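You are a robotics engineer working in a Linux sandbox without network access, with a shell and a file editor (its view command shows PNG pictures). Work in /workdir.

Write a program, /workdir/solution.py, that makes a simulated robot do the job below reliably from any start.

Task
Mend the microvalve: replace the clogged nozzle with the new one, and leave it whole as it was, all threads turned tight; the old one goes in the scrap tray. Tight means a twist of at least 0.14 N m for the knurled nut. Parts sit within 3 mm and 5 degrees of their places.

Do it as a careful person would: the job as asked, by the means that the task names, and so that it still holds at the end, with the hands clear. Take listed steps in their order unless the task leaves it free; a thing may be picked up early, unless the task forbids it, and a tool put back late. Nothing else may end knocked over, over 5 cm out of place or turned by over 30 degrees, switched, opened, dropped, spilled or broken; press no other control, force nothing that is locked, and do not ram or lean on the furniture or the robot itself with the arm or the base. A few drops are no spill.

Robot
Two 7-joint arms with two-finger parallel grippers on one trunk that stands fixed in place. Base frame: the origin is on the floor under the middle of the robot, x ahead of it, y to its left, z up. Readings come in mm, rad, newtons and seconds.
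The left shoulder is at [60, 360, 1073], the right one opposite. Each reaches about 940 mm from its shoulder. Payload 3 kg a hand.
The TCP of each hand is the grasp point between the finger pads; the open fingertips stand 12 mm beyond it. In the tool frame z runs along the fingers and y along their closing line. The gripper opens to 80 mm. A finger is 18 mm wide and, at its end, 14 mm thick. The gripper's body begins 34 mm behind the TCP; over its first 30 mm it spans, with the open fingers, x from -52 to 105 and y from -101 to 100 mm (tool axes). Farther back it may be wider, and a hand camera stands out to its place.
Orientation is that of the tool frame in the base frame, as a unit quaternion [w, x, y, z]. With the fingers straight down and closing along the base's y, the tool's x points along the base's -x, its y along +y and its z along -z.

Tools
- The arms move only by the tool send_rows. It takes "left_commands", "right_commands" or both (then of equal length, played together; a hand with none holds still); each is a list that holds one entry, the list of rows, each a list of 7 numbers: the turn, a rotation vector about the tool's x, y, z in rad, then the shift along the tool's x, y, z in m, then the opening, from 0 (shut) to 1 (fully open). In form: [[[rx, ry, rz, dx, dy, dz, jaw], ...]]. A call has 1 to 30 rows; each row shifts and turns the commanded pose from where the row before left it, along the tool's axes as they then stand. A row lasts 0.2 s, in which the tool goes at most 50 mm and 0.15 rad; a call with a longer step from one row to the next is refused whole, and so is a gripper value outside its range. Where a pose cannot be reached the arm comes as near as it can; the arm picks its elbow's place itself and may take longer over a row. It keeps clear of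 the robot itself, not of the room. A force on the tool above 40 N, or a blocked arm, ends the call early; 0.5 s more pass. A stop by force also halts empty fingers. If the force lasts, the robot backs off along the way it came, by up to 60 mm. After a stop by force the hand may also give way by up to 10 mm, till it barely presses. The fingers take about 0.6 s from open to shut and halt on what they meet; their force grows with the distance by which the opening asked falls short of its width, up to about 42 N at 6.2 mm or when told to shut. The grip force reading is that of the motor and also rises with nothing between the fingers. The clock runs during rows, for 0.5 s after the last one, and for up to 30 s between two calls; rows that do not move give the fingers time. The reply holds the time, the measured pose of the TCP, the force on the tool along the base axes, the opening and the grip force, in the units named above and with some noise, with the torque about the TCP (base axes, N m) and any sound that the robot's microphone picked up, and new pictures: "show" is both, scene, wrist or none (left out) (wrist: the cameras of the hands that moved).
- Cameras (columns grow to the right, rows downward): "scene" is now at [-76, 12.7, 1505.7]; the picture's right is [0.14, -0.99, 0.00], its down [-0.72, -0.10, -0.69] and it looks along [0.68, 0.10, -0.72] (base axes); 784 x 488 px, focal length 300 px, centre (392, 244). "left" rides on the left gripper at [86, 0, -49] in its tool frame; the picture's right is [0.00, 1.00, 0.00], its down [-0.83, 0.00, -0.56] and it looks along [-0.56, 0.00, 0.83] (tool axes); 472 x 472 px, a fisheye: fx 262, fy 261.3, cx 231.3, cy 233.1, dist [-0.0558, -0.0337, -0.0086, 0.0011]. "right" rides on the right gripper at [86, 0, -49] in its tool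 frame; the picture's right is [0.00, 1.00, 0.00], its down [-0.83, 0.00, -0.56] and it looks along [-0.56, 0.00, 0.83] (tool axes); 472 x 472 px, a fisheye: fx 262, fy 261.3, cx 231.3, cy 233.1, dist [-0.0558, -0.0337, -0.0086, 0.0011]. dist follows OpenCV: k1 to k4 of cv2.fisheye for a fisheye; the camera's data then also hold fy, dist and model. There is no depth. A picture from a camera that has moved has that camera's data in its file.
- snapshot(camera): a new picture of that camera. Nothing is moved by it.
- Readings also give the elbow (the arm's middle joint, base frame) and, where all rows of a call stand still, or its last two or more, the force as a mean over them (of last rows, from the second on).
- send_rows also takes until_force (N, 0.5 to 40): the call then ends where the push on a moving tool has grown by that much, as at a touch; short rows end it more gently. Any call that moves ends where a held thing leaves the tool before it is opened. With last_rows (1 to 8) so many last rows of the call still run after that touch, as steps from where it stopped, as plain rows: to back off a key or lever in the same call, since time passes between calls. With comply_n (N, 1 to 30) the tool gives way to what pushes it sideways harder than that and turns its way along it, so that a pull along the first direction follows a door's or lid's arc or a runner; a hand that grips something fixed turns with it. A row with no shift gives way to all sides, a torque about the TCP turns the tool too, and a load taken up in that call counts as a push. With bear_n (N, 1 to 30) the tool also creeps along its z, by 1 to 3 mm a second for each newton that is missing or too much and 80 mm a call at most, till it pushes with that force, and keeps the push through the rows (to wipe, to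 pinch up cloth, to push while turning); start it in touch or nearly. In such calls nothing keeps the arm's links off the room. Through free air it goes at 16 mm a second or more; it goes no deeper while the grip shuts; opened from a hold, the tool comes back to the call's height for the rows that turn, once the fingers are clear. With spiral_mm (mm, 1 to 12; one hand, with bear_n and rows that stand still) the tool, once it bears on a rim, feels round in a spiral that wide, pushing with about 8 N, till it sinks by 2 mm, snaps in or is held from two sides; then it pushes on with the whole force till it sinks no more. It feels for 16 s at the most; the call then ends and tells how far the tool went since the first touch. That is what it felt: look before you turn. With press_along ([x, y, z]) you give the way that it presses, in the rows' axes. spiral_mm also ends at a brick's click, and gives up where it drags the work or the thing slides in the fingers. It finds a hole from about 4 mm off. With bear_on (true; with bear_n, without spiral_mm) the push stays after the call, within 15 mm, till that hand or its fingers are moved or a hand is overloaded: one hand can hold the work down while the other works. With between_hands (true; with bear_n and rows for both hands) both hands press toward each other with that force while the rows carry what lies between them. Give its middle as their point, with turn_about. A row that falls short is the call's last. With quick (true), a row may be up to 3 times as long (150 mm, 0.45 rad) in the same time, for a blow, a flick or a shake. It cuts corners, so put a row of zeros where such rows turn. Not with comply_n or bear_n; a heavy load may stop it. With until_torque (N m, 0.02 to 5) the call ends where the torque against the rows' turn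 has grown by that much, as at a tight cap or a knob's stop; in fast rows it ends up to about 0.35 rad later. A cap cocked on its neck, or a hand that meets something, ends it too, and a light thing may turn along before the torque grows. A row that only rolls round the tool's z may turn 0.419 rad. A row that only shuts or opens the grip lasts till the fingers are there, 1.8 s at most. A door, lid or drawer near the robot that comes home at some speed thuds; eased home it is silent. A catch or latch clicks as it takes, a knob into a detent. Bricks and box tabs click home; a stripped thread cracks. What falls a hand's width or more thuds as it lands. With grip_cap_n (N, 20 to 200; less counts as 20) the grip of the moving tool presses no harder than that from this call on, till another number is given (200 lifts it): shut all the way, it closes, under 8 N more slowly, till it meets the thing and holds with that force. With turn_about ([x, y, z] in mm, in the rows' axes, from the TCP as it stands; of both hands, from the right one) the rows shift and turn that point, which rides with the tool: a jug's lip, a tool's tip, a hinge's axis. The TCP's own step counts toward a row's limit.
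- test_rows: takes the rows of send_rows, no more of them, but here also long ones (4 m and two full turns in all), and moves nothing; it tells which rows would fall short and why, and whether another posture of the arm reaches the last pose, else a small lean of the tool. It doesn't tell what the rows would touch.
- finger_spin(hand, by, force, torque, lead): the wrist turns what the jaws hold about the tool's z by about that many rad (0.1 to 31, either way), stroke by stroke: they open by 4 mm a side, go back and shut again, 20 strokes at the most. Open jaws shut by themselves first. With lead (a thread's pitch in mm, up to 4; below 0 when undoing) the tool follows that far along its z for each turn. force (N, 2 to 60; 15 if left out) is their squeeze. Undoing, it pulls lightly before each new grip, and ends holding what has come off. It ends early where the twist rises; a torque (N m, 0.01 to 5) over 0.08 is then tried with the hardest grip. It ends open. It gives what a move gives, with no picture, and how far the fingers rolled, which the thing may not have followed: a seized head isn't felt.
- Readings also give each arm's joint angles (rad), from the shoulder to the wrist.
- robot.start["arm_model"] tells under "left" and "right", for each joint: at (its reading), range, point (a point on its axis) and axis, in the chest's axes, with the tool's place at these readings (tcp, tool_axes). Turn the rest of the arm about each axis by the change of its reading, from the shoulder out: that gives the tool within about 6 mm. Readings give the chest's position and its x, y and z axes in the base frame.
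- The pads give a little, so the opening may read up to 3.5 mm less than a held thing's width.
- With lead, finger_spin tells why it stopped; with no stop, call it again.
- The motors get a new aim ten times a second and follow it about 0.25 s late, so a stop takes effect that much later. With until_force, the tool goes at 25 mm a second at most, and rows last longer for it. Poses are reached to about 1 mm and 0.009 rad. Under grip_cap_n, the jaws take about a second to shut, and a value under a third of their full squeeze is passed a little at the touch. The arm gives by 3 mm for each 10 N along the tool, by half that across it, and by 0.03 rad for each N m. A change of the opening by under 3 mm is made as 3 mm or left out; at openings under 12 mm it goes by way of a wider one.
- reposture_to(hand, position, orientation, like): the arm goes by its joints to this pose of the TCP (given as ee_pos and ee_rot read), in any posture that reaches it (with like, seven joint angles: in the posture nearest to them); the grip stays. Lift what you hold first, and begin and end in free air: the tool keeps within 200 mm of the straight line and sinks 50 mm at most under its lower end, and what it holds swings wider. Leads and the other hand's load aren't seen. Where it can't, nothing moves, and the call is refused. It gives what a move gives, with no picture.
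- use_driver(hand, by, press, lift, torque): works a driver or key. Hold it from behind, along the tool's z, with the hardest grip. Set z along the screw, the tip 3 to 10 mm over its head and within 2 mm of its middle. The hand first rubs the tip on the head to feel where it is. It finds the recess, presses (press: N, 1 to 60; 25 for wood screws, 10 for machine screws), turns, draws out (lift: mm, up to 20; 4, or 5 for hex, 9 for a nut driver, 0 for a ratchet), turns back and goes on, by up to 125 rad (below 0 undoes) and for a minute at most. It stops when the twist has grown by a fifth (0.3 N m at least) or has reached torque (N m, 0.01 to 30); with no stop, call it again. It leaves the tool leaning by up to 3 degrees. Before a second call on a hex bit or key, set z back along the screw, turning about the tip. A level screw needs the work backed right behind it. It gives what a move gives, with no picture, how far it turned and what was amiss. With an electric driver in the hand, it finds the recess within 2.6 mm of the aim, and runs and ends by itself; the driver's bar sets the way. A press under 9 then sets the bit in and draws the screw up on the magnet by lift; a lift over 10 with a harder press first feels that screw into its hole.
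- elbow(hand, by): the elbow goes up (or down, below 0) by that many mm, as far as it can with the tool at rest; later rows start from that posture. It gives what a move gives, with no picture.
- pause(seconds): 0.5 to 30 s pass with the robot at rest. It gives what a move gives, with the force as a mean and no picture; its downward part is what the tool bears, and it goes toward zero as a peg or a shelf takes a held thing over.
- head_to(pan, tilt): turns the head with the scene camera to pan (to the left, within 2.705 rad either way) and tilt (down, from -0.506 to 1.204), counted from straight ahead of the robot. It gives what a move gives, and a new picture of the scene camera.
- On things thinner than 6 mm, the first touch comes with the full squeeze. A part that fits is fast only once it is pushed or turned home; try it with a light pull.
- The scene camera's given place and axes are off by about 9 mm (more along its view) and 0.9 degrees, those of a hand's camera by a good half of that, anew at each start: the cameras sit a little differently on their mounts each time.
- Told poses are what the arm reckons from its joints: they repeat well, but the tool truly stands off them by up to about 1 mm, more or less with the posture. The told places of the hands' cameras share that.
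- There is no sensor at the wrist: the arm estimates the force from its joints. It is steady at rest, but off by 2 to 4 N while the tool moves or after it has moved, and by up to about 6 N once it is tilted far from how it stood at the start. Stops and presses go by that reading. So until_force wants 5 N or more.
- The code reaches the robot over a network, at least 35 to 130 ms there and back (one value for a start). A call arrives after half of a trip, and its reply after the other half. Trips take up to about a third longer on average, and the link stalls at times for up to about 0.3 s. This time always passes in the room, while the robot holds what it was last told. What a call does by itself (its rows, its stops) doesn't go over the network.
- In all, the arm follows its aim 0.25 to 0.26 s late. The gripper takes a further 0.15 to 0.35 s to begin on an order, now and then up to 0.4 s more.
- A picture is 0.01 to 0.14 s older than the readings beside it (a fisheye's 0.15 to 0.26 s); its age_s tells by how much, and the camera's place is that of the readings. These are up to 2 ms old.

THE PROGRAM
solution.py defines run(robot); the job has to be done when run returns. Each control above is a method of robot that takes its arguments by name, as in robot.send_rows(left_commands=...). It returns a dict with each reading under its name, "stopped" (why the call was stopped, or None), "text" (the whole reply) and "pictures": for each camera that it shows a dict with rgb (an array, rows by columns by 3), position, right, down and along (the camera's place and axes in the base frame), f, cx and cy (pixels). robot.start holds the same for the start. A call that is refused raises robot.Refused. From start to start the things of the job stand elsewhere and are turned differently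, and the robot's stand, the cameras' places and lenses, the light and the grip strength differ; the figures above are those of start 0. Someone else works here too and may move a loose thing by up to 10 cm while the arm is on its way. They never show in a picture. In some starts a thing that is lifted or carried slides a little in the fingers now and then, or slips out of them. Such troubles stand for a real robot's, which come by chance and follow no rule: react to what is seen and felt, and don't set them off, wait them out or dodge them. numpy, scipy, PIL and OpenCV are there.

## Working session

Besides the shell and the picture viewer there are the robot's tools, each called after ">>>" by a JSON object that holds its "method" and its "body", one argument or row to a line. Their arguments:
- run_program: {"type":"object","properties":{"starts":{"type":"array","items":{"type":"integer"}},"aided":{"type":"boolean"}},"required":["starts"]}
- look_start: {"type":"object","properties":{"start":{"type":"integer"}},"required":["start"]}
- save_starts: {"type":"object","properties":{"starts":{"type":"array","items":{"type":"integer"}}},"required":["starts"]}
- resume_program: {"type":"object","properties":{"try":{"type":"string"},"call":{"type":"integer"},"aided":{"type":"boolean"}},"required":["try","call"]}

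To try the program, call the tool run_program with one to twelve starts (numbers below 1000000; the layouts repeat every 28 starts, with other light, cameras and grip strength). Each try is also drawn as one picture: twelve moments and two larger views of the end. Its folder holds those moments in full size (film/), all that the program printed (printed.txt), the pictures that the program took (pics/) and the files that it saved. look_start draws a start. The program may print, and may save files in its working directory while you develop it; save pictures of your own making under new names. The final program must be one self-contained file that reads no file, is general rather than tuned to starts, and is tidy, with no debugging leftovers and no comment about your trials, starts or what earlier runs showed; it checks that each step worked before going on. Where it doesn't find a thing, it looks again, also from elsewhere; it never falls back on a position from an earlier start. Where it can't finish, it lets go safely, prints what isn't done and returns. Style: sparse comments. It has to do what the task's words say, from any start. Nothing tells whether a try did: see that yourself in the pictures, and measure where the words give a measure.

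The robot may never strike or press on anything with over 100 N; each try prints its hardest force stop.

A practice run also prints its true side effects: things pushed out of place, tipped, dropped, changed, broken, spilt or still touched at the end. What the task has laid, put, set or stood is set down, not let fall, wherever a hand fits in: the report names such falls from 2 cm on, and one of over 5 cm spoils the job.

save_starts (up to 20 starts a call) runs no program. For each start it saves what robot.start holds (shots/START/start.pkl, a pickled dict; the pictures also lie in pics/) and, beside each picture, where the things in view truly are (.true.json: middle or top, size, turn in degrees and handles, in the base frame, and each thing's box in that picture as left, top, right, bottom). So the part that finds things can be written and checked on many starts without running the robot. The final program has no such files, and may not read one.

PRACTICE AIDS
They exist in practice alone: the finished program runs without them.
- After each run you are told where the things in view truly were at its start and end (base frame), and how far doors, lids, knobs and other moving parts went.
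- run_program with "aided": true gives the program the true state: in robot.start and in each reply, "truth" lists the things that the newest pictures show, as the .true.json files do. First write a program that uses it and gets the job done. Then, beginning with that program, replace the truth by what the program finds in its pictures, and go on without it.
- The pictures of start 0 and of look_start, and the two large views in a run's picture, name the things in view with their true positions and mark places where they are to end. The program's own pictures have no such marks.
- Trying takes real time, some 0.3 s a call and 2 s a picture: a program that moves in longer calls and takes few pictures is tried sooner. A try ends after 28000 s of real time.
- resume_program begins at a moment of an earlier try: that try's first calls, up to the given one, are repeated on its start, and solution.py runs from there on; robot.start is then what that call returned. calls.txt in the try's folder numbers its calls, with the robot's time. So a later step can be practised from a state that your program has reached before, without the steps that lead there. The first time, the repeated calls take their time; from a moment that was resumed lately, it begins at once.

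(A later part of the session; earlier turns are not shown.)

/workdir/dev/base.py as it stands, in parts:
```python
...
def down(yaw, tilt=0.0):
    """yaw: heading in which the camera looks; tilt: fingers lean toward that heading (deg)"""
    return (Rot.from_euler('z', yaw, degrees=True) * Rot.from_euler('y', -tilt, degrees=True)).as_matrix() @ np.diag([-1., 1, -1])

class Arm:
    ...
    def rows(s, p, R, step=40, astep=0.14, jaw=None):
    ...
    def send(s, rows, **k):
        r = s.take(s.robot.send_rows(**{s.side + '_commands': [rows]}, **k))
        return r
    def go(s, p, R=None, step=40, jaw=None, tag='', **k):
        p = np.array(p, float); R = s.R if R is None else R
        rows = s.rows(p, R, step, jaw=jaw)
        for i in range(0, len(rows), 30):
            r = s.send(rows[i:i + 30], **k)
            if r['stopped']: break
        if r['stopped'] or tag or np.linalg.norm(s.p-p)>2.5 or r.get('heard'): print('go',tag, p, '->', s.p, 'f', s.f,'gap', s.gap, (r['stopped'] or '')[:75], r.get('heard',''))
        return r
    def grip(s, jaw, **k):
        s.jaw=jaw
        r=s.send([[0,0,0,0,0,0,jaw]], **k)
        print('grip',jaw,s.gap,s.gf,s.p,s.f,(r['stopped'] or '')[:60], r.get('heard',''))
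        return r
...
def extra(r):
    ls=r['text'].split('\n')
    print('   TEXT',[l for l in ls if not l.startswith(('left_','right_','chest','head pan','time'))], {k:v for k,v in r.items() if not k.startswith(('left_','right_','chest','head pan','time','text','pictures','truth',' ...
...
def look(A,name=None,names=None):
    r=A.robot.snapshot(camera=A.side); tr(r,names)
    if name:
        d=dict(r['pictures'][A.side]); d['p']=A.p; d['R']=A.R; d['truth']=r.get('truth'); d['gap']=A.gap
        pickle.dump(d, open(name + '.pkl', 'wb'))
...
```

View /workdir/a.png

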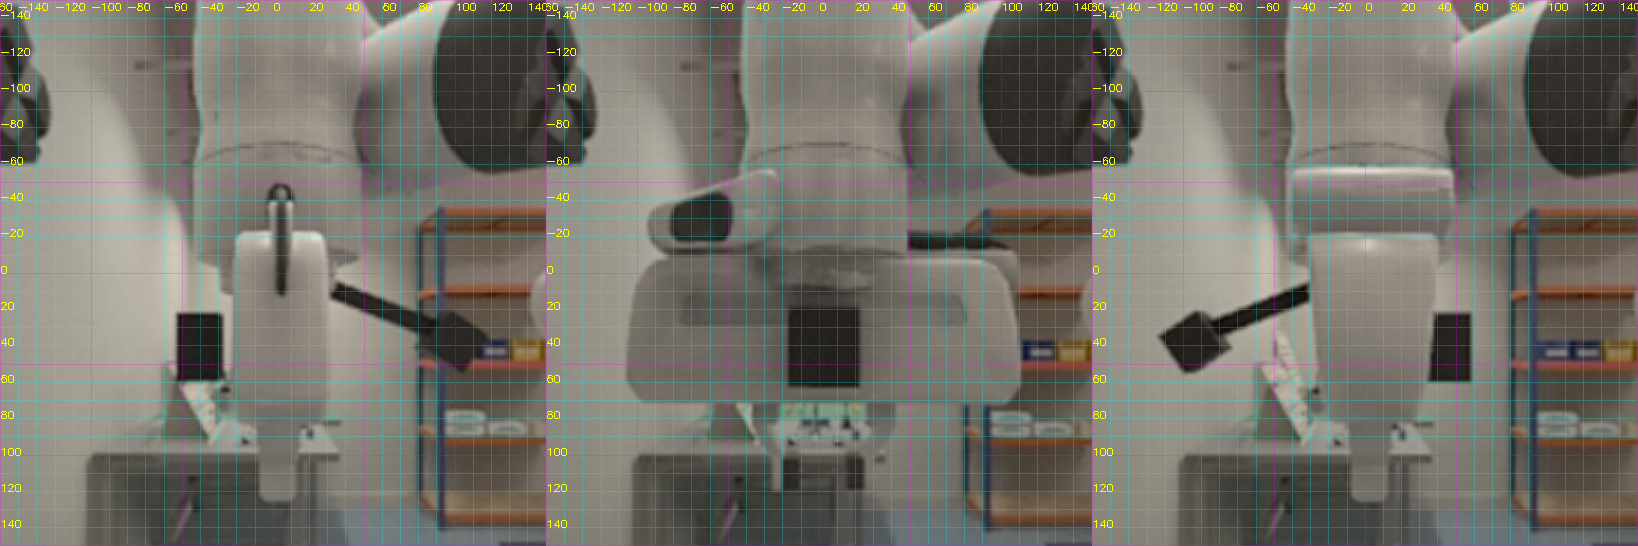

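```bash
cd /workdir; cat dev/base.py > solution.py; cat >> solution.py <<'E'

def fine(A,p,R=None):
    A.go(p,R)
    for i in range(3):
        if np.linalg.norm((A.p-p)[:2])<0.35: break
        A.go(A.p+(np.array(p)-A.p)*.7,R)
def trial(A,c,offs,ztop,zbot,R,name):
    for o in offs:
        p=np.array([c[0]+o[0],c[1]+o[1],ztop]); fine(A,p,R); p0=A.p.copy()
        r=A.send(A.rows(A.p+[0,0,zbot-ztop],A.R,1.5),until_force=7)
        print(name,o,'from',p0[:2]-c,'to',A.p[:2]-c,'z',A.p[2],'f',A.f,bool(r['stopped']),r.get('heard',''))
        A.go(A.p*[1,1,0]+[0,0,ztop],step=5)
def spiral(A,c,o,ztop,R,name):
    p=np.array([c[0]+o[0],c[1]+o[1],ztop]); fine(A,p,R)
    r=A.send(A.rows(A.p+[0,0,-15],A.R,1.5),until_force=6); z=A.p[2]; t=r['time']
    r=A.send([[0,0,0,0,0,0,A.jaw]]*3,bear_n=8,spiral_mm=4)
    print(name,'spiral',o,'z',z,'->',A.p[2],A.p[:2]-c,A.f,'dt',r['time']-t); extra(r)
def run(robot):
    A=Arm(robot,'right'); L=Arm(robot,'left')
    A.go([645,29,870],down(-16),jaw=.35); fine(A,[645,29,760]); A.go([645,29,734.5],step=5); A.grip(0); look(A,'z0',['new'])
    A.go([645,29,850]); c=np.array([523,40.]); A.go([523,40,850],down(60)); look(A,'z1',['new'])
    R=down(60); x=R[:2,0]
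    trial(A,c,[x*k for k in (0,1,-1,1.7,-1.7,2.5,-2.5)],812,796,R,'noz'); look(A,None,['new'])
    spiral(A,c,x*3,812,R,'noz'); look(A,'z2',['new'])
    A.grip(.3); look(A,'z3',['new']); A.go([523,40,860])
    A.go([497,219.5,860],down(90),jaw=.45); fine(A,[497,219.5,765]); A.go([497,219.5,744],step=5); A.grip(0); look(A,'p0',['heater'])
    A.go([497,219.5,850]); R=down(90); A.go([523,40,850]); look(A,'p1',['heater'])
    trial(A,c,[(0,0),(0,1),(0,-1),(0,1.7),(0,-1.7),(0,2.5),(1.5,0),(-2.5,0)],831,802,R,'plate'); look(A,None,['heater','new'])
    spiral(A,c,(0,-3),831,R,'plate'); look(A,'p2',['heater','new'])
E
```

```text
(no output)
```

>>> {"method": "resume_program", "body": {
  "try": "runs/011_start24",
  "call": 172,
  "aided": true
}}

```text
start 24: the program ran to its end; ended at 499 s after 104 calls; force stops 0; side effects: jv heater is still touched; picture: runs/013_start24/film.png
truly, at the start (base frame, mm): nozzle middle [645.0, 29.0, 734.0], turned -106.0 degrees; nozzle hood middle [523.0, 40.0, 802.0], turned -90.0 degrees; scrap top [392.0, -115.0, 724.0], turned -29.0 degrees; scrap tray middle [392.0, -115.0, 731.0], turned -29.0 degrees; leaflet middle [798.0, 88.0, 853.0], turned -90.0 degrees
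truly, at the end (base frame, mm): nozzle middle [523.0, 40.0, 800.0], turned -30.0 degrees; heater plate middle [523.0, 40.0, 801.0], turned -90.0 degrees; nozzle hood middle [561.0, 220.0, 750.0], turned -90.0 degrees; knurled nut middle [470.0, 261.0, 733.0], turned 143.0 degrees; knurled nut middle [471.0, 180.0, 733.0], turned 141.0 degrees; clogged nozzle middle [393.0, -115.0, 738.0], turned -90.0 degrees; scrap top [392.0, -115.0, 724.0], turned -29.0 degrees; scrap tray middle [392.0, -115.0, 731.0], turned -29.0 degrees; leaflet middle [798.0, 88.0, 853.0], turned -90.0 degrees
s held from two sides; the commanded pose is now the measured one', "right joints allow a turn about the tool's z of": [2.967, -4.014], 'the right tool went since the first touch': [1.3, 2.8, -7.0], 'stops so far': '4, the hardest at 62 N', 'stopped in row 3 (right hand)': 'it sank and bears again, or is held from two sides; the commanded pose is now the measured one'}
    nozzle [523.0, 40.0, 801.0] -30.0 0 [786.0, 815.0]
grip 0.3 24.5 0.1 [522.8  40.6 799.4] [ 0.   0.7 -0.9]  
    nozzle [523.0, 40.0, 800.0] -30.0 0 [786.0, 815.0]
grip 0 23.4 46.7 [497.4 219.3 743.3] [-0.2 -1.8 -0.4]  
    heater plate [498.0, 219.0, 739.0] -90.0 0 [734.0, 743.0]
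    heater plate [524.0, 41.0, 846.0] -90.0 0 [842.0, 851.0]
plate (0, 0) from [-0.3 -0.3] to [ 0.1 -0.6] z 805.4 f [-1.  -2.1  4. ] False 
plate (0, 1) from [-0.1  1. ] to [-0.1  1. ] z 826.0 f [ 0.6  0.  -1.1] True 
plate (0, -1) from [ 0.2 -0.9] to [ 0.  -0.7] z 805.4 f [-2.7 -0.6  2.8] False 
plate (0, 1.7) from [0.1 1.9] to [0.1 2.4] z 827.3 f [-0.7 -1.1 -0.4] True 
plate (0, -1.7) from [-0.1 -1.7] to [ 0.  -0.8] z 805.3 f [1.  3.  0.1] True 
plate (0, 2.5) from [0.  2.2] to [0.8 2.4] z 827.1 f [ 0.2 -0.9  0.6] True 
plate (1.5, 0) from [1.3 0.2] to [ 1.5 -0.6] z 827.2 f [-1.3 -2.   0.1] True 
plate (-2.5, 0) from [-2.5  0.2] to [-1.6 -0.2] z 805.2 f [ 2.5 -1.2  4.5] False 
go  [521.4  39.8 831. ] -> [520.   40.  828.1] f [-0.4 -1.1 -1.4] gap 23.4  
    nozzle [523.0, 40.0, 800.0] -30.0 0 [786.0, 815.0]
    heater plate [521.0, 40.0, 824.0] -90.0 0 [819.0, 828.0]
plate spiral (0, -3) z 827.1 -> 804.9 [-1.2 -0.2] [-0.2 -0.6  0. ] dt 5.600000000000023
   TEXT ["right joints allow a turn about the tool's z of: [3.491, -3.491]", 'the right tool went since the first touch: [-1.6, 2.6, -21.9]', 'stops so far: 4, the hardest at 62 N', 'stopped in row 3 (right hand): it sank and bears again, or is held from two sides; the commanded pose is now the measured one'] {'stopped': 'stopped in row 3 (right hand): it sank and bears again, or is held from two sides; the commanded pose is now the measured one', "right joints allow a turn about the tool's z of": [3.491, -3.491], 'the right tool went since the first touch': [-1.6, 2.6, -21.9], 'stops so far': '4, the hardest at 62 N', 'stopped in row 3 (right hand)': 'it sank and bears again, or is held from two sides; the commanded pose is now the measured one'}
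    nozzle [523.0, 40.0, 800.0] -30.0 0 [786.0, 815.0]
    heater plate [523.0, 40.0, 801.0] -90.0 0 [796.0, 805.0]
```

```bash
cd /workdir; D=$(ls -d runs/*|tail -1); head -c 1800 $D/printed.txt; tail -3 $D/calls.txt
```

```text
grip 0 16.2 46.9 [644.7  29.3 733.6] [-0.5 -0.5 -1. ]  
    nozzle [644.0, 29.0, 735.0] -106.0 0 [720.0, 749.0]
    nozzle [523.0, 39.0, 851.0] -30.0 1 [837.0, 866.0]
noz [-0. -0.] from [-0.1 -0.3] to [-0.3  0.5] z 799.4 f [ 2.2 -0.5  0.3] True 
noz [-0.5  -0.87] from [-0.8 -1. ] to [-0.4  0.3] z 799.6 f [0.6 3.3 0.3] True 
noz [0.5  0.87] from [0.4 0.6] to [0.  0.9] z 799.6 f [-1.1 -0.4  0.8] True 
noz [-0.85 -1.47] from [-0.7 -1.7] to [-0.2 -0.7] z 806.3 f [-0.3  0.8  1.1] True 
noz [0.85 1.47] from [0.6 1.6] to [0.2 1.3] z 805.0 f [-0.1 -1.6  0.2] True 
noz [-1.25 -2.17] from [-1.3 -2.3] to [-0.5 -1.8] z 806.3 f [ 0.9 -0.9 -0.9] True 
noz [1.25 2.17] from [0.8 2. ] to [0.9 2.4] z 806.3 f [ 0.3 -2.   0.2] True 
    nozzle [524.0, 41.0, 813.0] -29.0 0 [799.0, 828.0]
noz spiral [-1.5 -2.6] z 806.3 -> 799.4 [-0.2  0.6] [-0.1  0.6  0.2] dt 5.599999999999966
   TEXT ["right joints allow a turn about the tool's z of: [2.967, -4.014]", 'the right tool went since the first touch: [1.3, 2.8, -7.0]', 'stops so far: 4, the hardest at 62 N', 'stopped in row 3 (right hand): it sank and bears again, or is held from two sides; the commanded pose is now the measured one'] {'stopped': 'stopped in row 3 (right hand): it sank and bears again, or is held from two sides; the commanded pose is now the measured one', "right joints allow a turn about the tool's z of": [2.967, -4.014], 'the right tool went since the first touch': [1.3, 2.8, -7.0], 'stops so far': '4, the hardest at 62 N', 'stopped in row 3 (right hand)': 'it sank and bears again, or is held from two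 sides; the commanded pose is now the measured one'}
    nozzle [523.0, 40.0, 801.0] -30.0 0 [786.0, 815.0]
grip 0.3 24.5 0.1 [522.8  40.6 799.4] [ 0.   0.7 -0.9]  
    nozzle [523.0, 40.0, 800.0] -30.0 0 [786.0, 815.0]
grip 0 23.4274 493.5 s send_rows
275 499.1 s send_rows
276 499.2 s snapshot
```

```bash
cd /workdir; python3 - <<'E'
s=open('solution.py').read()
s=s[:s.index('def run(robot)')].replace("'dt',r['time']-t); extra(r)","'dt',r['time']-t,r['stopped'],r.get('heard',''))")
s+='''
def stroke(A,ang,dz,**k):
    n=5; z=[0]*6
    A.send([z+[0]]+[[0,0,ang/n,0,0,dz/n/1000,0]]*n+[z+[0]]*2,**k); t=A.t[2]; f=A.f[2]; zz=A.p[2]; h=A.r.get('heard','')
    A.jaw=.33
    A.send([z+[.33]]+[[0,0,-ang/n,0,0,0,.33]]*n+[z+[.33]])
    return t,f,zz,h
def run(robot):
    A=Arm(robot,'right'); A.jaw=0
    A.grip(.45); A.go([523,40,860])
    for k,(y,q) in enumerate(((10,(471,180)),(70,(470,261)))):
        c=np.array([523.,y])
        A.go([*q,860],down(90),jaw=.35); fine(A,[*q,760]); A.go([*q,741],step=5); A.grip(0,grip_cap_n=200); look(A,f'n{k}0',[])
        A.go([*q,855]); R=down(140); A.go([*c,850],R); look(A,f'n{k}1',['nut']); x=R[:2,0]
        if k==0:
            trial(A,c,[x*k for k in (0,1,-1,1.7,-1.7,2.5,-2.5)],838,820,R,'nut')
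            spiral(A,c,x*3,838,R,'nut')
        else: trial(A,c,[x*0],838,820,R,'nut'); A.send(A.rows(A.p+[0,0,-15],A.R,1.5),until_force=6)
        look(A,f'n{k}2',['nut']); A.grip(.33); look(A,f'n{k}3',['nut'])
        for i in range(27):
            A.go([*c,826.5-min(6,i*.278)],R)
            o=stroke(A,1.745,.278,grip_cap_n=30)
            if i<2 or i>19:
                t=[t for t in robot.snapshot(camera='right')['truth'] if 'nut' in t['name'] and abs(t['centre'][1]-y)<5][0]
                print(i,o,t['centre'][2],t['yaw'],t['tilt'])
        A.go([*c,860],down(90))
    A.go([561,220,860],down(90),jaw=.55); fine(A,[561,220,790]); A.go([561,220,761],step=5); A.grip(0,grip_cap_n=200); look(A,'h0',['nozzle h'])
    A.go([561,220,880]); A.go([523,40,880]); look(A,'h1',['nozzle h']); c=np.array([523,40.]); R=down(90)
    trial(A,c,[(0,0),(0,1.5),(0,-1.5),(0,3),(0,-3),(2,0),(-3,0)],860,808,R,'hood')
    fine(A,[523,40,860]); A.go([523,40,825],step=3)
    for i in range(12):
        A.send([[0,0,0,0,0,0.0015,0],[0,0,0,0,0,0,0]]); print(A.p[2],A.f[2],A.r.get('heard',''))
        if A.f[2]>25: break
    look(A,'h2',['nozzle h']); A.grip(.6); A.go([523,40,880]); look(A,'h3',['nozzle h'])
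'''
open('solution.py','w').write(s)
E
```

```text
(no output)
```

>>> {"method": "resume_program", "body": {
  "try": "runs/013_start24",
  "call": 276,
  "aided": true
}}

```text
start 24: the program crashed; ended at 942 s after 261 calls; force stops 0; side effects: jv hood is still touched; picture: runs/014_start24/film.png
truly, at the start (base frame, mm): nozzle middle [645.0, 29.0, 734.0], turned -106.0 degrees; nozzle hood middle [523.0, 40.0, 802.0], turned -90.0 degrees; scrap top [392.0, -115.0, 724.0], turned -29.0 degrees; scrap tray middle [392.0, -115.0, 731.0], turned -29.0 degrees; leaflet middle [798.0, 88.0, 853.0], turned -90.0 degrees
truly, at the end (base frame, mm): nozzle middle [523.0, 40.0, 800.0], turned -31.0 degrees; heater plate middle [524.0, 40.0, 800.0], turned -91.0 degrees; nozzle hood middle [524.0, 40.0, 849.0], turned -90.0 degrees; knurled nut middle [523.0, 70.0, 812.0], turned -70.0 degrees; knurled nut middle [523.0, 10.0, 812.0], turned -171.0 degrees; clogged nozzle middle [393.0, -115.0, 738.0], turned -90.0 degrees; scrap top [392.0, -115.0, 724.0], turned -29.0 degrees; scrap tray middle [392.0, -115.0, 731.0], turned -29.0 degrees; leaflet middle [798.0, 88.0, 853.0], turned -90.0 degrees
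) 812.0 -170.0 0
26 (np.float64(0.27), np.float64(-1.1), np.float64(820.3), '') 812.0 -171.0 0
grip 0 20.5 47.3 [469.3 261.4 742.1] [ 0.6 -0.6  0.3]  
    knurled nut [524.0, 69.0, 837.0] -167.0 1 [830.0, 845.0]
    knurled nut [523.0, 10.0, 812.0] -171.0 0 [805.0, 819.0]
nut [ 0. -0.] from [ 0.2 -0.1] to [-0.6  0.3] z 835.5 f [0.1 1.1 0.6] True 
    knurled nut [524.0, 70.0, 824.0] -167.0 1 [816.0, 831.0]
    knurled nut [523.0, 10.0, 812.0] -171.0 0 [805.0, 819.0]
grip 0.33 26.3 0.0 [523.1  69.6 836. ] [-0.2  0.6  0.9]  
    knurled nut [523.0, 70.0, 818.0] -167.0 0 [811.0, 825.0]
    knurled nut [523.0, 10.0, 812.0] -171.0 0 [805.0, 819.0]
0 (np.float64(0.03), np.float64(0.8), np.float64(826.7), '') 817.0 93.0 0
1 (np.float64(0.3), np.float64(-0.5), np.float64(826.3), '') 817.0 2.0 0
20 (np.float64(0.39), np.float64(-1.1), np.float64(820.6), '') 812.0 -59.0 0
21 (np.float64(0.32), np.float64(-0.4), np.float64(820.1), '') 812.0 -63.0 0
22 (np.float64(0.3), np.float64(0.1), np.float64(819.6), '') 812.0 -65.0 0
23 (np.float64(0.31), np.float64(0.1), np.float64(819.2), '') 812.0 -66.0 0
24 (np.float64(0.29), np.float64(1.0), np.float64(820.0), '') 812.0 -68.0 0
25 (np.float64(0.25), np.float64(-0.1), np.float64(819.5), '') 812.0 -69.0 0
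26 (np.float64(0.11), np.float64(-0.2), np.float64(819.5), '') 812.0 -70.0 0
grip 0 33.8 46.9 [561.5 219.8 760.9] [-1.9  0.2 -0.2]  
    nozzle hood [562.0, 220.0, 750.0] -90.0 0 [726.0, 774.0]
    nozzle hood [524.0, 41.0, 869.0] -90.0 0 [845.0, 893.0]
Traceback (most recent call last):
  File "solution.py", line 123, in run
    trial(A,c,[(0,0),(0,1.5),(0,-1.5),(0,3),(0,-3),(2,0),(-3,0)],860,808,R,'hood')
    ~~~~~^^^^^^^^^^^^^^^^^^^^^^^^^^^^^^^^^^^^^^^^^^^^^^^^^^^^^^^^^^^^^^^^^^^^^^^^^
  File "solution.py", line 87, in trial
    r=A.send(A.rows(A.p+[0,0,zbot-ztop],A.R,1.5),until_force=7)
  File "solution.py", line 33, in send
    r = s.take(s.robot.send_rows(**{s.side + '_commands': [rows]}, **k))
               ~~~~~~~~~~~~~~~~~^^^^^^^^^^^^^^^^^^^^^^^^^^^^^^^^^^^^^^^
Refused: the rows must be a list of 1 to 30 entries
```

```bash
cd /workdir; D=$(ls -d runs/*|tail -1); head -c 2600 $D/printed.txt | cut -c1-200; tail -1 $D/calls.txt
```

```text
grip 0.45 36.4 0.2 [521.9  39.9 805. ] [ 0.2 -1.   0.4]  
grip 0 20.5 47.1 [471.4 179.5 740.6] [0.4 0.5 0. ]  
    knurled nut [470.0, 261.0, 733.0] 143.0 0 [726.0, 740.0]
    knurled nut [523.0, 10.0, 842.0] -169.0 1 [835.0, 849.0]
nut [ 0. -0.] from [-0.1 -0.2] to [-0.5 -0.4] z 825.3 f [ 0.5 -1.  -1.1] True 
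nut [ 0.77 -0.64] from [ 0.7 -0.9] to [ 0.  -0.6] z 825.6 f [-0.7  0.9  0. ] True 
nut [-0.77  0.64] from [-0.9  0.4] to [-0.7 -0.3] z 826.1 f [-0.2  0.6 -1.5] True 
go  [522.3   9.7 838. ] -> [522.4  10.  828.3] f [  5.6   3.7 -22.8] gap 19.8  
go  [524.3    8.91 838.  ] -> [524.2   9.  848. ] f [-0.3  0.2 -2.1] gap 0.0 stopped in row 1 (right hand): the held thing left the tool; the commanded  
nut [ 1.3  -1.09] from [ 1.2 -1. ] to [ 1.3 -0.5] z 836.5 f [-1.5 -0.1 -1. ] True 
nut [-1.3   1.09] from [-1.6  1.2] to [-0.7  1.8] z 836.2 f [-2.  -1.2 -0.2] True 
nut [ 1.92 -1.61] from [ 1.8 -2.2] to [ 1.9 -2.1] z 836.5 f [-0.6 -1.4 -0.4] True 
nut [-1.92  1.61] from [-1.2  1.7] to [-1.4  1.8] z 836.6 f [-0.3 -1.2 -0.8] True 
nut spiral [ 2.3  -1.93] z 836.7 -> 836.8 [ 3.7 -2.6] [5.9 0.6 7.1] dt 17.09999999999991 None 
    knurled nut [470.0, 261.0, 733.0] 143.0 0 [726.0, 740.0]
    knurled nut [523.0, 10.0, 818.0] 123.0 0 [811.0, 825.0]
grip 0.33 25.9 0.0 [526.8   7.1 836.7] [-0.5  0.1 -1. ]  
    knurled nut [470.0, 261.0, 733.0] 143.0 0 [726.0, 740.0]
    knurled nut [523.0, 10.0, 818.0] 123.0 0 [811.0, 825.0]
go  [523.   10.  826.5] -> [520.1   9.2 821.9] f [-0.4  0.2 -0.8] gap 25.9  
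0 (np.float64(0.19), np.float64(-0.6), np.float64(822.4), '') 817.0 39.0 0
1 (np.float64(0.16), np.float64(-0.8), np.float64(825.9), '') 817.0 -66.0 0
20 (np.float64(0.28), np.float64(-0.3), np.float64(821.0), '') 812.0 -162.0 0
21 (np.float64(0.29), np.float64(-1.2), np.float64(819.8), '') 812.0 -164.0 0
22 (np.float64(0.21), np.float64(-0.5), np.float64(820.0), '') 812.0 -166.0 0
23 (np.float64(0.23), np.float64(0.1), np.float64(820.0), '') 812.0 -167.0 0
24 (np.float64(0.07), np.float64(-0.5), np.float64(819.4), '') 812.0 -169.0 0
25 (np.float64(0.28), np.float64(-1.2), np.float64(819.9), '') 812.0 -170.0 0
26 (np.float64(0.27), np.float64(-1.1), np.float64(820.3), '') 812.0 -171.0 0
grip 0 20.5 47.3 [469.3 261.4 742.1] [ 0.6 -0.6  0.3]  
    knurled nut [524.0, 69.0, 837.0] -167.0 1 [830.0, 845.0]
    knurled nut [523.0, 10.0, 812.0] -171.0 0 [805.0, 819.0]
nut [ 0. -0.] from [ 0.2 -0.1] to [-0.6  0.3] z 835.5 f [0.1 1.1 0.6] True 
    knurled nut [524.0, 70.0, 824.0] -167.0 1 [816.0, 831.0]
    knurled nut [523.0, 10.0, 812.0] -171.0 0 [805.0, 819.0]
grip 0.33 26
536 941.8 s send_rows
```

```bash
cd /workdir; python3 - <<'E'
s=open('solution.py').read()
s=s[:s.index('def run(robot)')].replace("A.R,1.5),until_force=7","A.R,2),until_force=7")
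s+='''
def run(robot):
    A=Arm(robot,'right'); A.jaw=0
    c=np.array([523,40.]); R=down(90)
    trial(A,c,[(0,0),(0,1.5),(0,-1.5),(0,3),(0,-3),(2,0),(-3,0),(0,-4.5)],860,808,R,'hood')
    fine(A,[523,39.5,860]); A.go([523,39.5,825],step=3)
    for i in range(16):
        A.send([[0,0,0,0,0,0.0015,0],[0,0,0,0,0,0,0]]); print(A.p[2],A.f[2],A.r.get('heard',''))
        if A.f[2]>25: break
    look(A,'h2',['nozzle h']); A.go(A.p,step=3); A.grip(.6); A.go([523,40,880]); look(A,'h3',['nozzle h'])
'''
open('solution.py','w').write(s)
E
```

```text
(no output)
```

>>> {"method": "resume_program", "body": {
  "try": "runs/014_start24",
  "call": 536,
  "aided": true
}}

```text
start 24: the program ran to its end; ended at 1040 s after 45 calls; force stops 3, the hardest at 50 N; side effects: none; picture: runs/015_start24/film.png
truly, at the start (base frame, mm): nozzle middle [645.0, 29.0, 734.0], turned -106.0 degrees; nozzle hood middle [523.0, 40.0, 802.0], turned -90.0 degrees; scrap top [392.0, -115.0, 724.0], turned -29.0 degrees; scrap tray middle [392.0, -115.0, 731.0], turned -29.0 degrees; leaflet middle [798.0, 88.0, 853.0], turned -90.0 degrees
truly, at the end (base frame, mm): nozzle middle [523.0, 40.0, 801.0], turned -33.0 degrees; heater plate middle [523.0, 40.0, 801.0], turned -91.0 degrees; nozzle hood middle [561.0, 220.0, 750.0], turned -90.0 degrees; knurled nut middle [523.0, 70.0, 815.0], turned 145.0 degrees; knurled nut middle [523.0, 10.0, 812.0], turned -147.0 degrees; clogged nozzle middle [393.0, -115.0, 738.0], turned -90.0 degrees; scrap top [392.0, -115.0, 724.0], turned -29.0 degrees; scrap tray middle [392.0, -115.0, 731.0], turned -29.0 degrees; leaflet middle [798.0, 88.0, 853.0], turned -90.0 degrees
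hood (0, 0) from [0.1 0.3] to [0.1 0.2] z 826.9 f [-1.   0.4  0.3] True 
hood (0, 1.5) from [0.  1.2] to [0.2 1.7] z 826.8 f [ 0.1 -0.4  0.7] True 
hood (0, -1.5) from [ 0.3 -1.5] to [ 0.4 -1. ] z 826.7 f [-0.2 -1.  -1. ] True 
hood (0, 3) from [0.  3.3] to [-0.1  3.4] z 826.6 f [-0.9 -1.2 -1.9] True 
hood (0, -3) from [ 0.2 -2.9] to [-0.3 -3.3] z 826.9 f [ 0.4 -0.6 -0.6] True 
hood (2, 0) from [ 2.3 -0.1] to [2.3 0.5] z 826.7 f [-0.8 -0.2 -0.4] True 
hood (-3, 0) from [-3.1 -0.3] to [-3.3  0.4] z 826.8 f [-0.2 -0.2  1.7] True 
hood (0, -4.5) from [ 0.3 -4.4] to [ 0.3 -4.7] z 826.9 f [ 0.   0.6 -0.8] True 
826.5 9.0 
826.5 10.8 
826.4 12.9 
826.4 17.5 
826.3 19.4 
826.3 23.9 
826.3 26.0 
    nozzle hood [561.0, 220.0, 750.0] -90.0 0 [726.0, 774.0]
grip 0.6 47.5 0.0 [523.7  40.6 826.8] [-0.5 -0.9 -0.2]  
go  [523.  40. 880.] -> [522.6  39.1 867.7] f [-0.5 -1.7  0.6] gap 47.5  
    nozzle hood [561.0, 220.0, 750.0] -90.0 0 [726.0, 774.0]
```

```bash
cd /workdir; sed -i 's/def run(robot):/def run(robot):\n    pass/; s/A=Arm(robot,.right.); A.jaw=0/A=Arm(robot,"right"); A.jaw=0; A.grip(0); look(A,None,["nozzle h"])/' solution.py; sed -i 's/fine(A,\[523,39.5,860\]); A.go(\[523,39.5,825\],step=3)/fine(A,[523,40,860]); A.go([523,40,822],step=3)/' solution.py; tail -14 solution.py
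```

```text
    A.jaw=.33
    A.send([z+[.33]]+[[0,0,-ang/n,0,0,0,.33]]*n+[z+[.33]])
    return t,f,zz,h

def run(robot):
    pass
    A=Arm(robot,"right"); A.jaw=0; A.grip(0); look(A,None,["nozzle h"])
    c=np.array([523,40.]); R=down(90)
    trial(A,c,[(0,0),(0,1.5),(0,-1.5),(0,3),(0,-3),(2,0),(-3,0),(0,-4.5)],860,808,R,'hood')
    fine(A,[523,40,860]); A.go([523,40,822],step=3)
    for i in range(16):
        A.send([[0,0,0,0,0,0.0015,0],[0,0,0,0,0,0,0]]); print(A.p[2],A.f[2],A.r.get('heard',''))
        if A.f[2]>25: break
    look(A,'h2',['nozzle h']); A.go(A.p,step=3); A.grip(.6); A.go([523,40,880]); look(A,'h3',['nozzle h'])
```

>>> {"method": "resume_program", "body": {
  "try": "runs/005_start24",
  "call": 9,
  "aided": true
}}

```text
start 24: the program ran to its end; ended at 104 s after 66 calls; force stops 0; side effects: none; picture: runs/016_start24/film.png
truly, at the start (base frame, mm): nozzle middle [645.0, 29.0, 734.0], turned -106.0 degrees; nozzle hood middle [523.0, 40.0, 802.0], turned -90.0 degrees; scrap top [392.0, -115.0, 724.0], turned -29.0 degrees; scrap tray middle [392.0, -115.0, 731.0], turned -29.0 degrees; leaflet middle [798.0, 88.0, 853.0], turned -90.0 degrees
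truly, at the end (base frame, mm): nozzle middle [645.0, 29.0, 734.0], turned -106.0 degrees; nozzle hood middle [523.0, 40.0, 802.0], turned -90.0 degrees; scrap top [392.0, -115.0, 724.0], turned -29.0 degrees; scrap tray middle [392.0, -115.0, 731.0], turned -29.0 degrees; leaflet middle [798.0, 88.0, 853.0], turned -90.0 degrees
grip 0 33.8 46.6 [522.8  41.  879.7] [-0.9  1.7 -0.5]  
    nozzle hood [523.0, 41.0, 869.0] -90.0 0 [845.0, 893.0]
hood (0, 0) from [-0.7  0.1] to [-0.3 -0.4] z 813.9 f [-0.3  0.1 -0.4] True 
hood (0, 1.5) from [0.4 1.2] to [-0.2  1. ] z 818.7 f [-1.2 -1.6  0.1] True 
hood (0, -1.5) from [-0.6 -1.7] to [-0.6 -0.3] z 813.9 f [-1.6 -0.5  0.8] True 
hood (0, 3) from [-0.2  2.8] to [0.4 2.7] z 852.7 f [ 0.5  0.  -0.4] True 
hood (0, -3) from [ 0.4 -3.3] to [ 0.  -2.7] z 853.1 f [ 0.2 -0.5  1. ] True 
hood (2, 0) from [2.  0.1] to [2.8 0.4] z 839.2 f [ 0.9 -0.2  0.6] True 
hood (-3, 0) from [-2.1  0.9] to [-2.6 -0.3] z 838.9 f [ 1.1 -0.6  0.6] True 
hood (0, -4.5) from [-0.1 -4.2] to [ 0.4 -3.9] z 853.2 f [-1.  -0.1 -0.1] True 
820.7 -0.3 
819.1 -0.2 
817.9 0.0 
815.9 -0.5 
814.9 -0.7 
813.8 0.2 
813.6 4.5 
813.6 6.6 
813.5 10.6 
813.5 12.8 
813.4 16.7 
813.3 19.5 
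813.2 22.7 
812.4 23.9 snap
812.4 30.1 
    nozzle hood [523.0, 40.0, 802.0] -90.0 0 [778.0, 826.0]
grip 0.6 47.9 0.0 [522.2  39.8 812.4] [ 0.9  0.5 -0.3]  
go  [523.  40. 880.] -> [523.5  40.  866.9] f [-0.9  1.2 -0.1] gap 47.9  
    nozzle hood [523.0, 40.0, 802.0] -90.0 0 [778.0, 826.0]
```

```bash
cd /workdir; ls; ls dev runs shots | head -120; cat dev/base.py; cat dev/cam.py
```

```text
a.png
b.png
dev
ov0.png
ov1.png
pics
runs
shots
solution.py
start0
t.py
tab.py
dev:
base.py
cam.py
lay.py
mont.py

runs:
002_start1
004_start24
005_start24
006_start24
008_start24
009_start24
010_start24
011_start24
012_start24
013_start24
014_start24
015_start24
016_start24

shots:
0
1
10
1001
11
12
13
14
15
16
17
18
19
2
20
21
22
23
24
25
26
27
28
29
3
30
32
4
42
44
48
49
5
50000
54
57
58
6
60
7
77
8
9
import numpy as np, cv2, pickle, time
from scipy.spatial.transform import Rotation as Rot
from PIL import Image
np.set_printoptions(precision=2, suppress=True, linewidth=160)

def down(yaw, tilt=0.0):
    """yaw: heading in which the camera looks; tilt: fingers lean toward that heading (deg)"""
    return (Rot.from_euler('z', yaw, degrees=True) * Rot.from_euler('y', -tilt, degrees=True)).as_matrix() @ np.diag([-1., 1, -1])

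class Arm:
    def __init__(s, robot, side):
        s.robot, s.side = robot, side
        s.take(robot.start); s.jaw = s.gap / 80; s.n=0
        if s.jaw>0.98: s.jaw=1.0
    def take(s, r):
        s.r = r
        s.p = np.array(r[s.side + '_ee_pos'], float)
        w, x, y, z = r[s.side + '_ee_rot']
        s.R = Rot.from_quat([x, y, z, w]).as_matrix()
        s.f = np.array(r[s.side + '_force']); s.gap = r[s.side + '_finger_gap']
        s.t = np.array(r[s.side + '_wrist_torque']); s.q=np.array(r[s.side+'_joint angles']); s.gf=r[s.side+'_gripper_force']
        return r
    def rows(s, p, R, step=40, astep=0.14, jaw=None):
        if jaw is not None: s.jaw = jaw
        rv = Rot.from_matrix(s.R.T @ R).as_rotvec()
        n = int(max(1, np.ceil(np.linalg.norm(p - s.p) / step), np.ceil(np.linalg.norm(rv) / astep)))
        out = []
        for i in range(n):
            Ri = s.R @ Rot.from_rotvec(rv * i / n).as_matrix()
            out.append([*(rv / n), *(Ri.T @ (p - s.p) / n / 1000), s.jaw])
        return [[float(v) for v in r] for r in out]
    def send(s, rows, **k):
        r = s.take(s.robot.send_rows(**{s.side + '_commands': [rows]}, **k))
        return r
    def go(s, p, R=None, step=40, jaw=None, tag='', **k):
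        p = np.array(p, float); R = s.R if R is None else R
        rows = s.rows(p, R, step, jaw=jaw)
        for i in range(0, len(rows), 30):
            r = s.send(rows[i:i + 30], **k)
            if r['stopped']: break
        if r['stopped'] or tag or np.linalg.norm(s.p-p)>2.5 or r.get('heard'): print('go',tag, p, '->', s.p, 'f', s.f,'gap', s.gap, (r['stopped'] or '')[:75], r.get('heard',''))
        return r
    def grip(s, jaw, **k):
        s.jaw=jaw
        r=s.send([[0,0,0,0,0,0,jaw]], **k)
        print('grip',jaw,s.gap,s.gf,s.p,s.f,(r['stopped'] or '')[:60], r.get('heard',''))
        return r
    def snap(s, name=None, cam=None):
        cam=cam or s.side
        r = s.robot.snapshot(camera=cam)
        pic = r['pictures'][cam]
        if name:
            d=dict(pic); d['p']=s.p; d['R']=s.R; d['truth']=r.get('truth'); d['gap']=s.gap
            pickle.dump(d, open(name + '.pkl', 'wb'))
        return pic
    def cam_to(s, c, R, **k):
        return s.go(np.array(c) - R @ np.array([86., 0, -49]), R, **k)
def tr(r, names=None):
    for t in r.get('truth') or []:
        if t['name'] not in ('scrap','leaflet','scrap tray') and (names is None or any(t['name'].startswith(n) or n=='nut' and n in t['name'] for n in names if n!='new') or 'new' in names and t['name']=='nozzle'):
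            print('   ',t['name'],t.get('centre'),t['yaw'],t.get('tilt'),t.get('foot_top_z'))
def extra(r):
    ls=r['text'].split('\n')
    print('   TEXT',[l for l in ls if not l.startswith(('left_','right_','chest','head pan','time'))], {k:v for k,v in r.items() if not k.startswith(('left_','right_','chest','head pan','time','text','pictures','truth','arm_model'))})
def spin(A, **k):
    r=A.take(A.robot.finger_spin(hand=A.side, **k)); A.jaw=min(1,A.gap/80)
    print('spin',k,A.p,'yaw',np.degrees(np.arctan2(-A.R[1,0],-A.R[0,0])),'gap',A.gap,A.gf,A.f,A.t,'T',r['time']); extra(r); return r
def look(A,name=None,names=None):
    r=A.robot.snapshot(camera=A.side); tr(r,names)
    if name:
        d=dict(r['pictures'][A.side]); d['p']=A.p; d['R']=A.R; d['truth']=r.get('truth'); d['gap']=A.gap
        pickle.dump(d, open(name + '.pkl', 'wb'))
def yaw(A): return np.degrees(np.arctan2(-A.R[1,0],-A.R[0,0]))
def st(A,tag): print(tag,A.p,'yaw %.1f'%yaw(A),'gap',A.gap,A.gf,'f',A.f,'t',A.t,(A.r['stopped'] or '')[:70],'T',A.r['time'], A.r.get('heard',''))
def roll(A,ang,dz=0,rate=0.4,**k):
    n=int(np.ceil(abs(ang)/rate))
    return A.send([[0,0,ang/n,0,0,dz/n/1000,A.jaw]]*n,**k)
import numpy as np, cv2, pickle
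from PIL import Image
np.set_printoptions(precision=2, suppress=True, linewidth=160)
def load(f): return pickle.load(open(f,'rb'))
def proj(pic,P):
    P=np.asarray(P,float)-pic['position']
    x,y,z=P@pic['right'],P@pic['down'],P@pic['along']
    if 'dist' not in pic: return np.stack([pic['cx']+pic['f']*x/z,pic['cy']+pic['f']*y/z],-1)
    r=np.hypot(x,y)+1e-9; th=np.arctan2(r,z); k=pic['dist']; t2=th*th
    d=th*(1+t2*(k[0]+t2*(k[1]+t2*(k[2]+t2*k[3]))))
    return np.stack([pic['cx']+pic['f']*d*x/r,pic['cy']+pic['fy']*d*y/r],-1)
def ray(pic,uv):
    uv=np.asarray(uv,float)
    x=(uv[...,0]-pic['cx'])/pic['f']; y=(uv[...,1]-pic['cy'])/pic.get('fy',pic['f'])
    if 'dist' in pic:
        d=np.hypot(x,y)+1e-9; th=d.copy(); k=pic['dist']
        for _ in range(20):
            t2=th*th; th=d/(1+t2*(k[0]+t2*(k[1]+t2*(k[2]+t2*k[3]))))
        v=np.stack([np.sin(th)*x/d,np.sin(th)*y/d,np.cos(th)],-1)
    else:
        v=np.stack([x,y,np.ones_like(x)],-1); v/=np.linalg.norm(v,axis=-1,keepdims=True)
    return v@np.array([pic['right'],pic['down'],pic['along']])
def ortho(pic,c,z,half,res,ax=((0,-1,0),(-1,0,0))):
    hx,hy=(half,half) if np.isscalar(half) else half
    u,v=np.meshgrid(np.arange(-hx,hx,res),np.arange(-hy,hy,res))
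    P=np.array([c[0],c[1],z])+u[...,None]*np.array(ax[0])+v[...,None]*np.array(ax[1])
    m=proj(pic,P).astype(np.float32)
    return cv2.remap(pic['rgb'],m[...,0],m[...,1],cv2.INTER_CUBIC)
def grid(im,half,res,step=10):
    hx,hy=(half,half) if np.isscalar(half) else half
    o=im.copy()
    for t in range(-1000,1001,step):
        x=int(round((t+hx)/res)); y=int(round((t+hy)/res))
        col=(255,0,255) if t%(5*step)==0 else (0,255,255)
        cv2.line(o,(x,0),(x,o.shape[0]),col,1); cv2.line(o,(0,y),(o.shape[1],y),col,1)
    o=cv2.addWeighted(o,.25,im,.75,0)
    for t in range(-1000,1001,2*step):
        x=int(round((t+hx)/res)); y=int(round((t+hy)/res))
        cv2.putText(o,str(t),(x,10),0,.35,(255,255,0),1);cv2.putText(o,str(t),(0,y),0,.35,(255,255,0),1)
    return o
def gam(a,g=.6): return (255*(a/255.)**g).astype(np.uint8)
```

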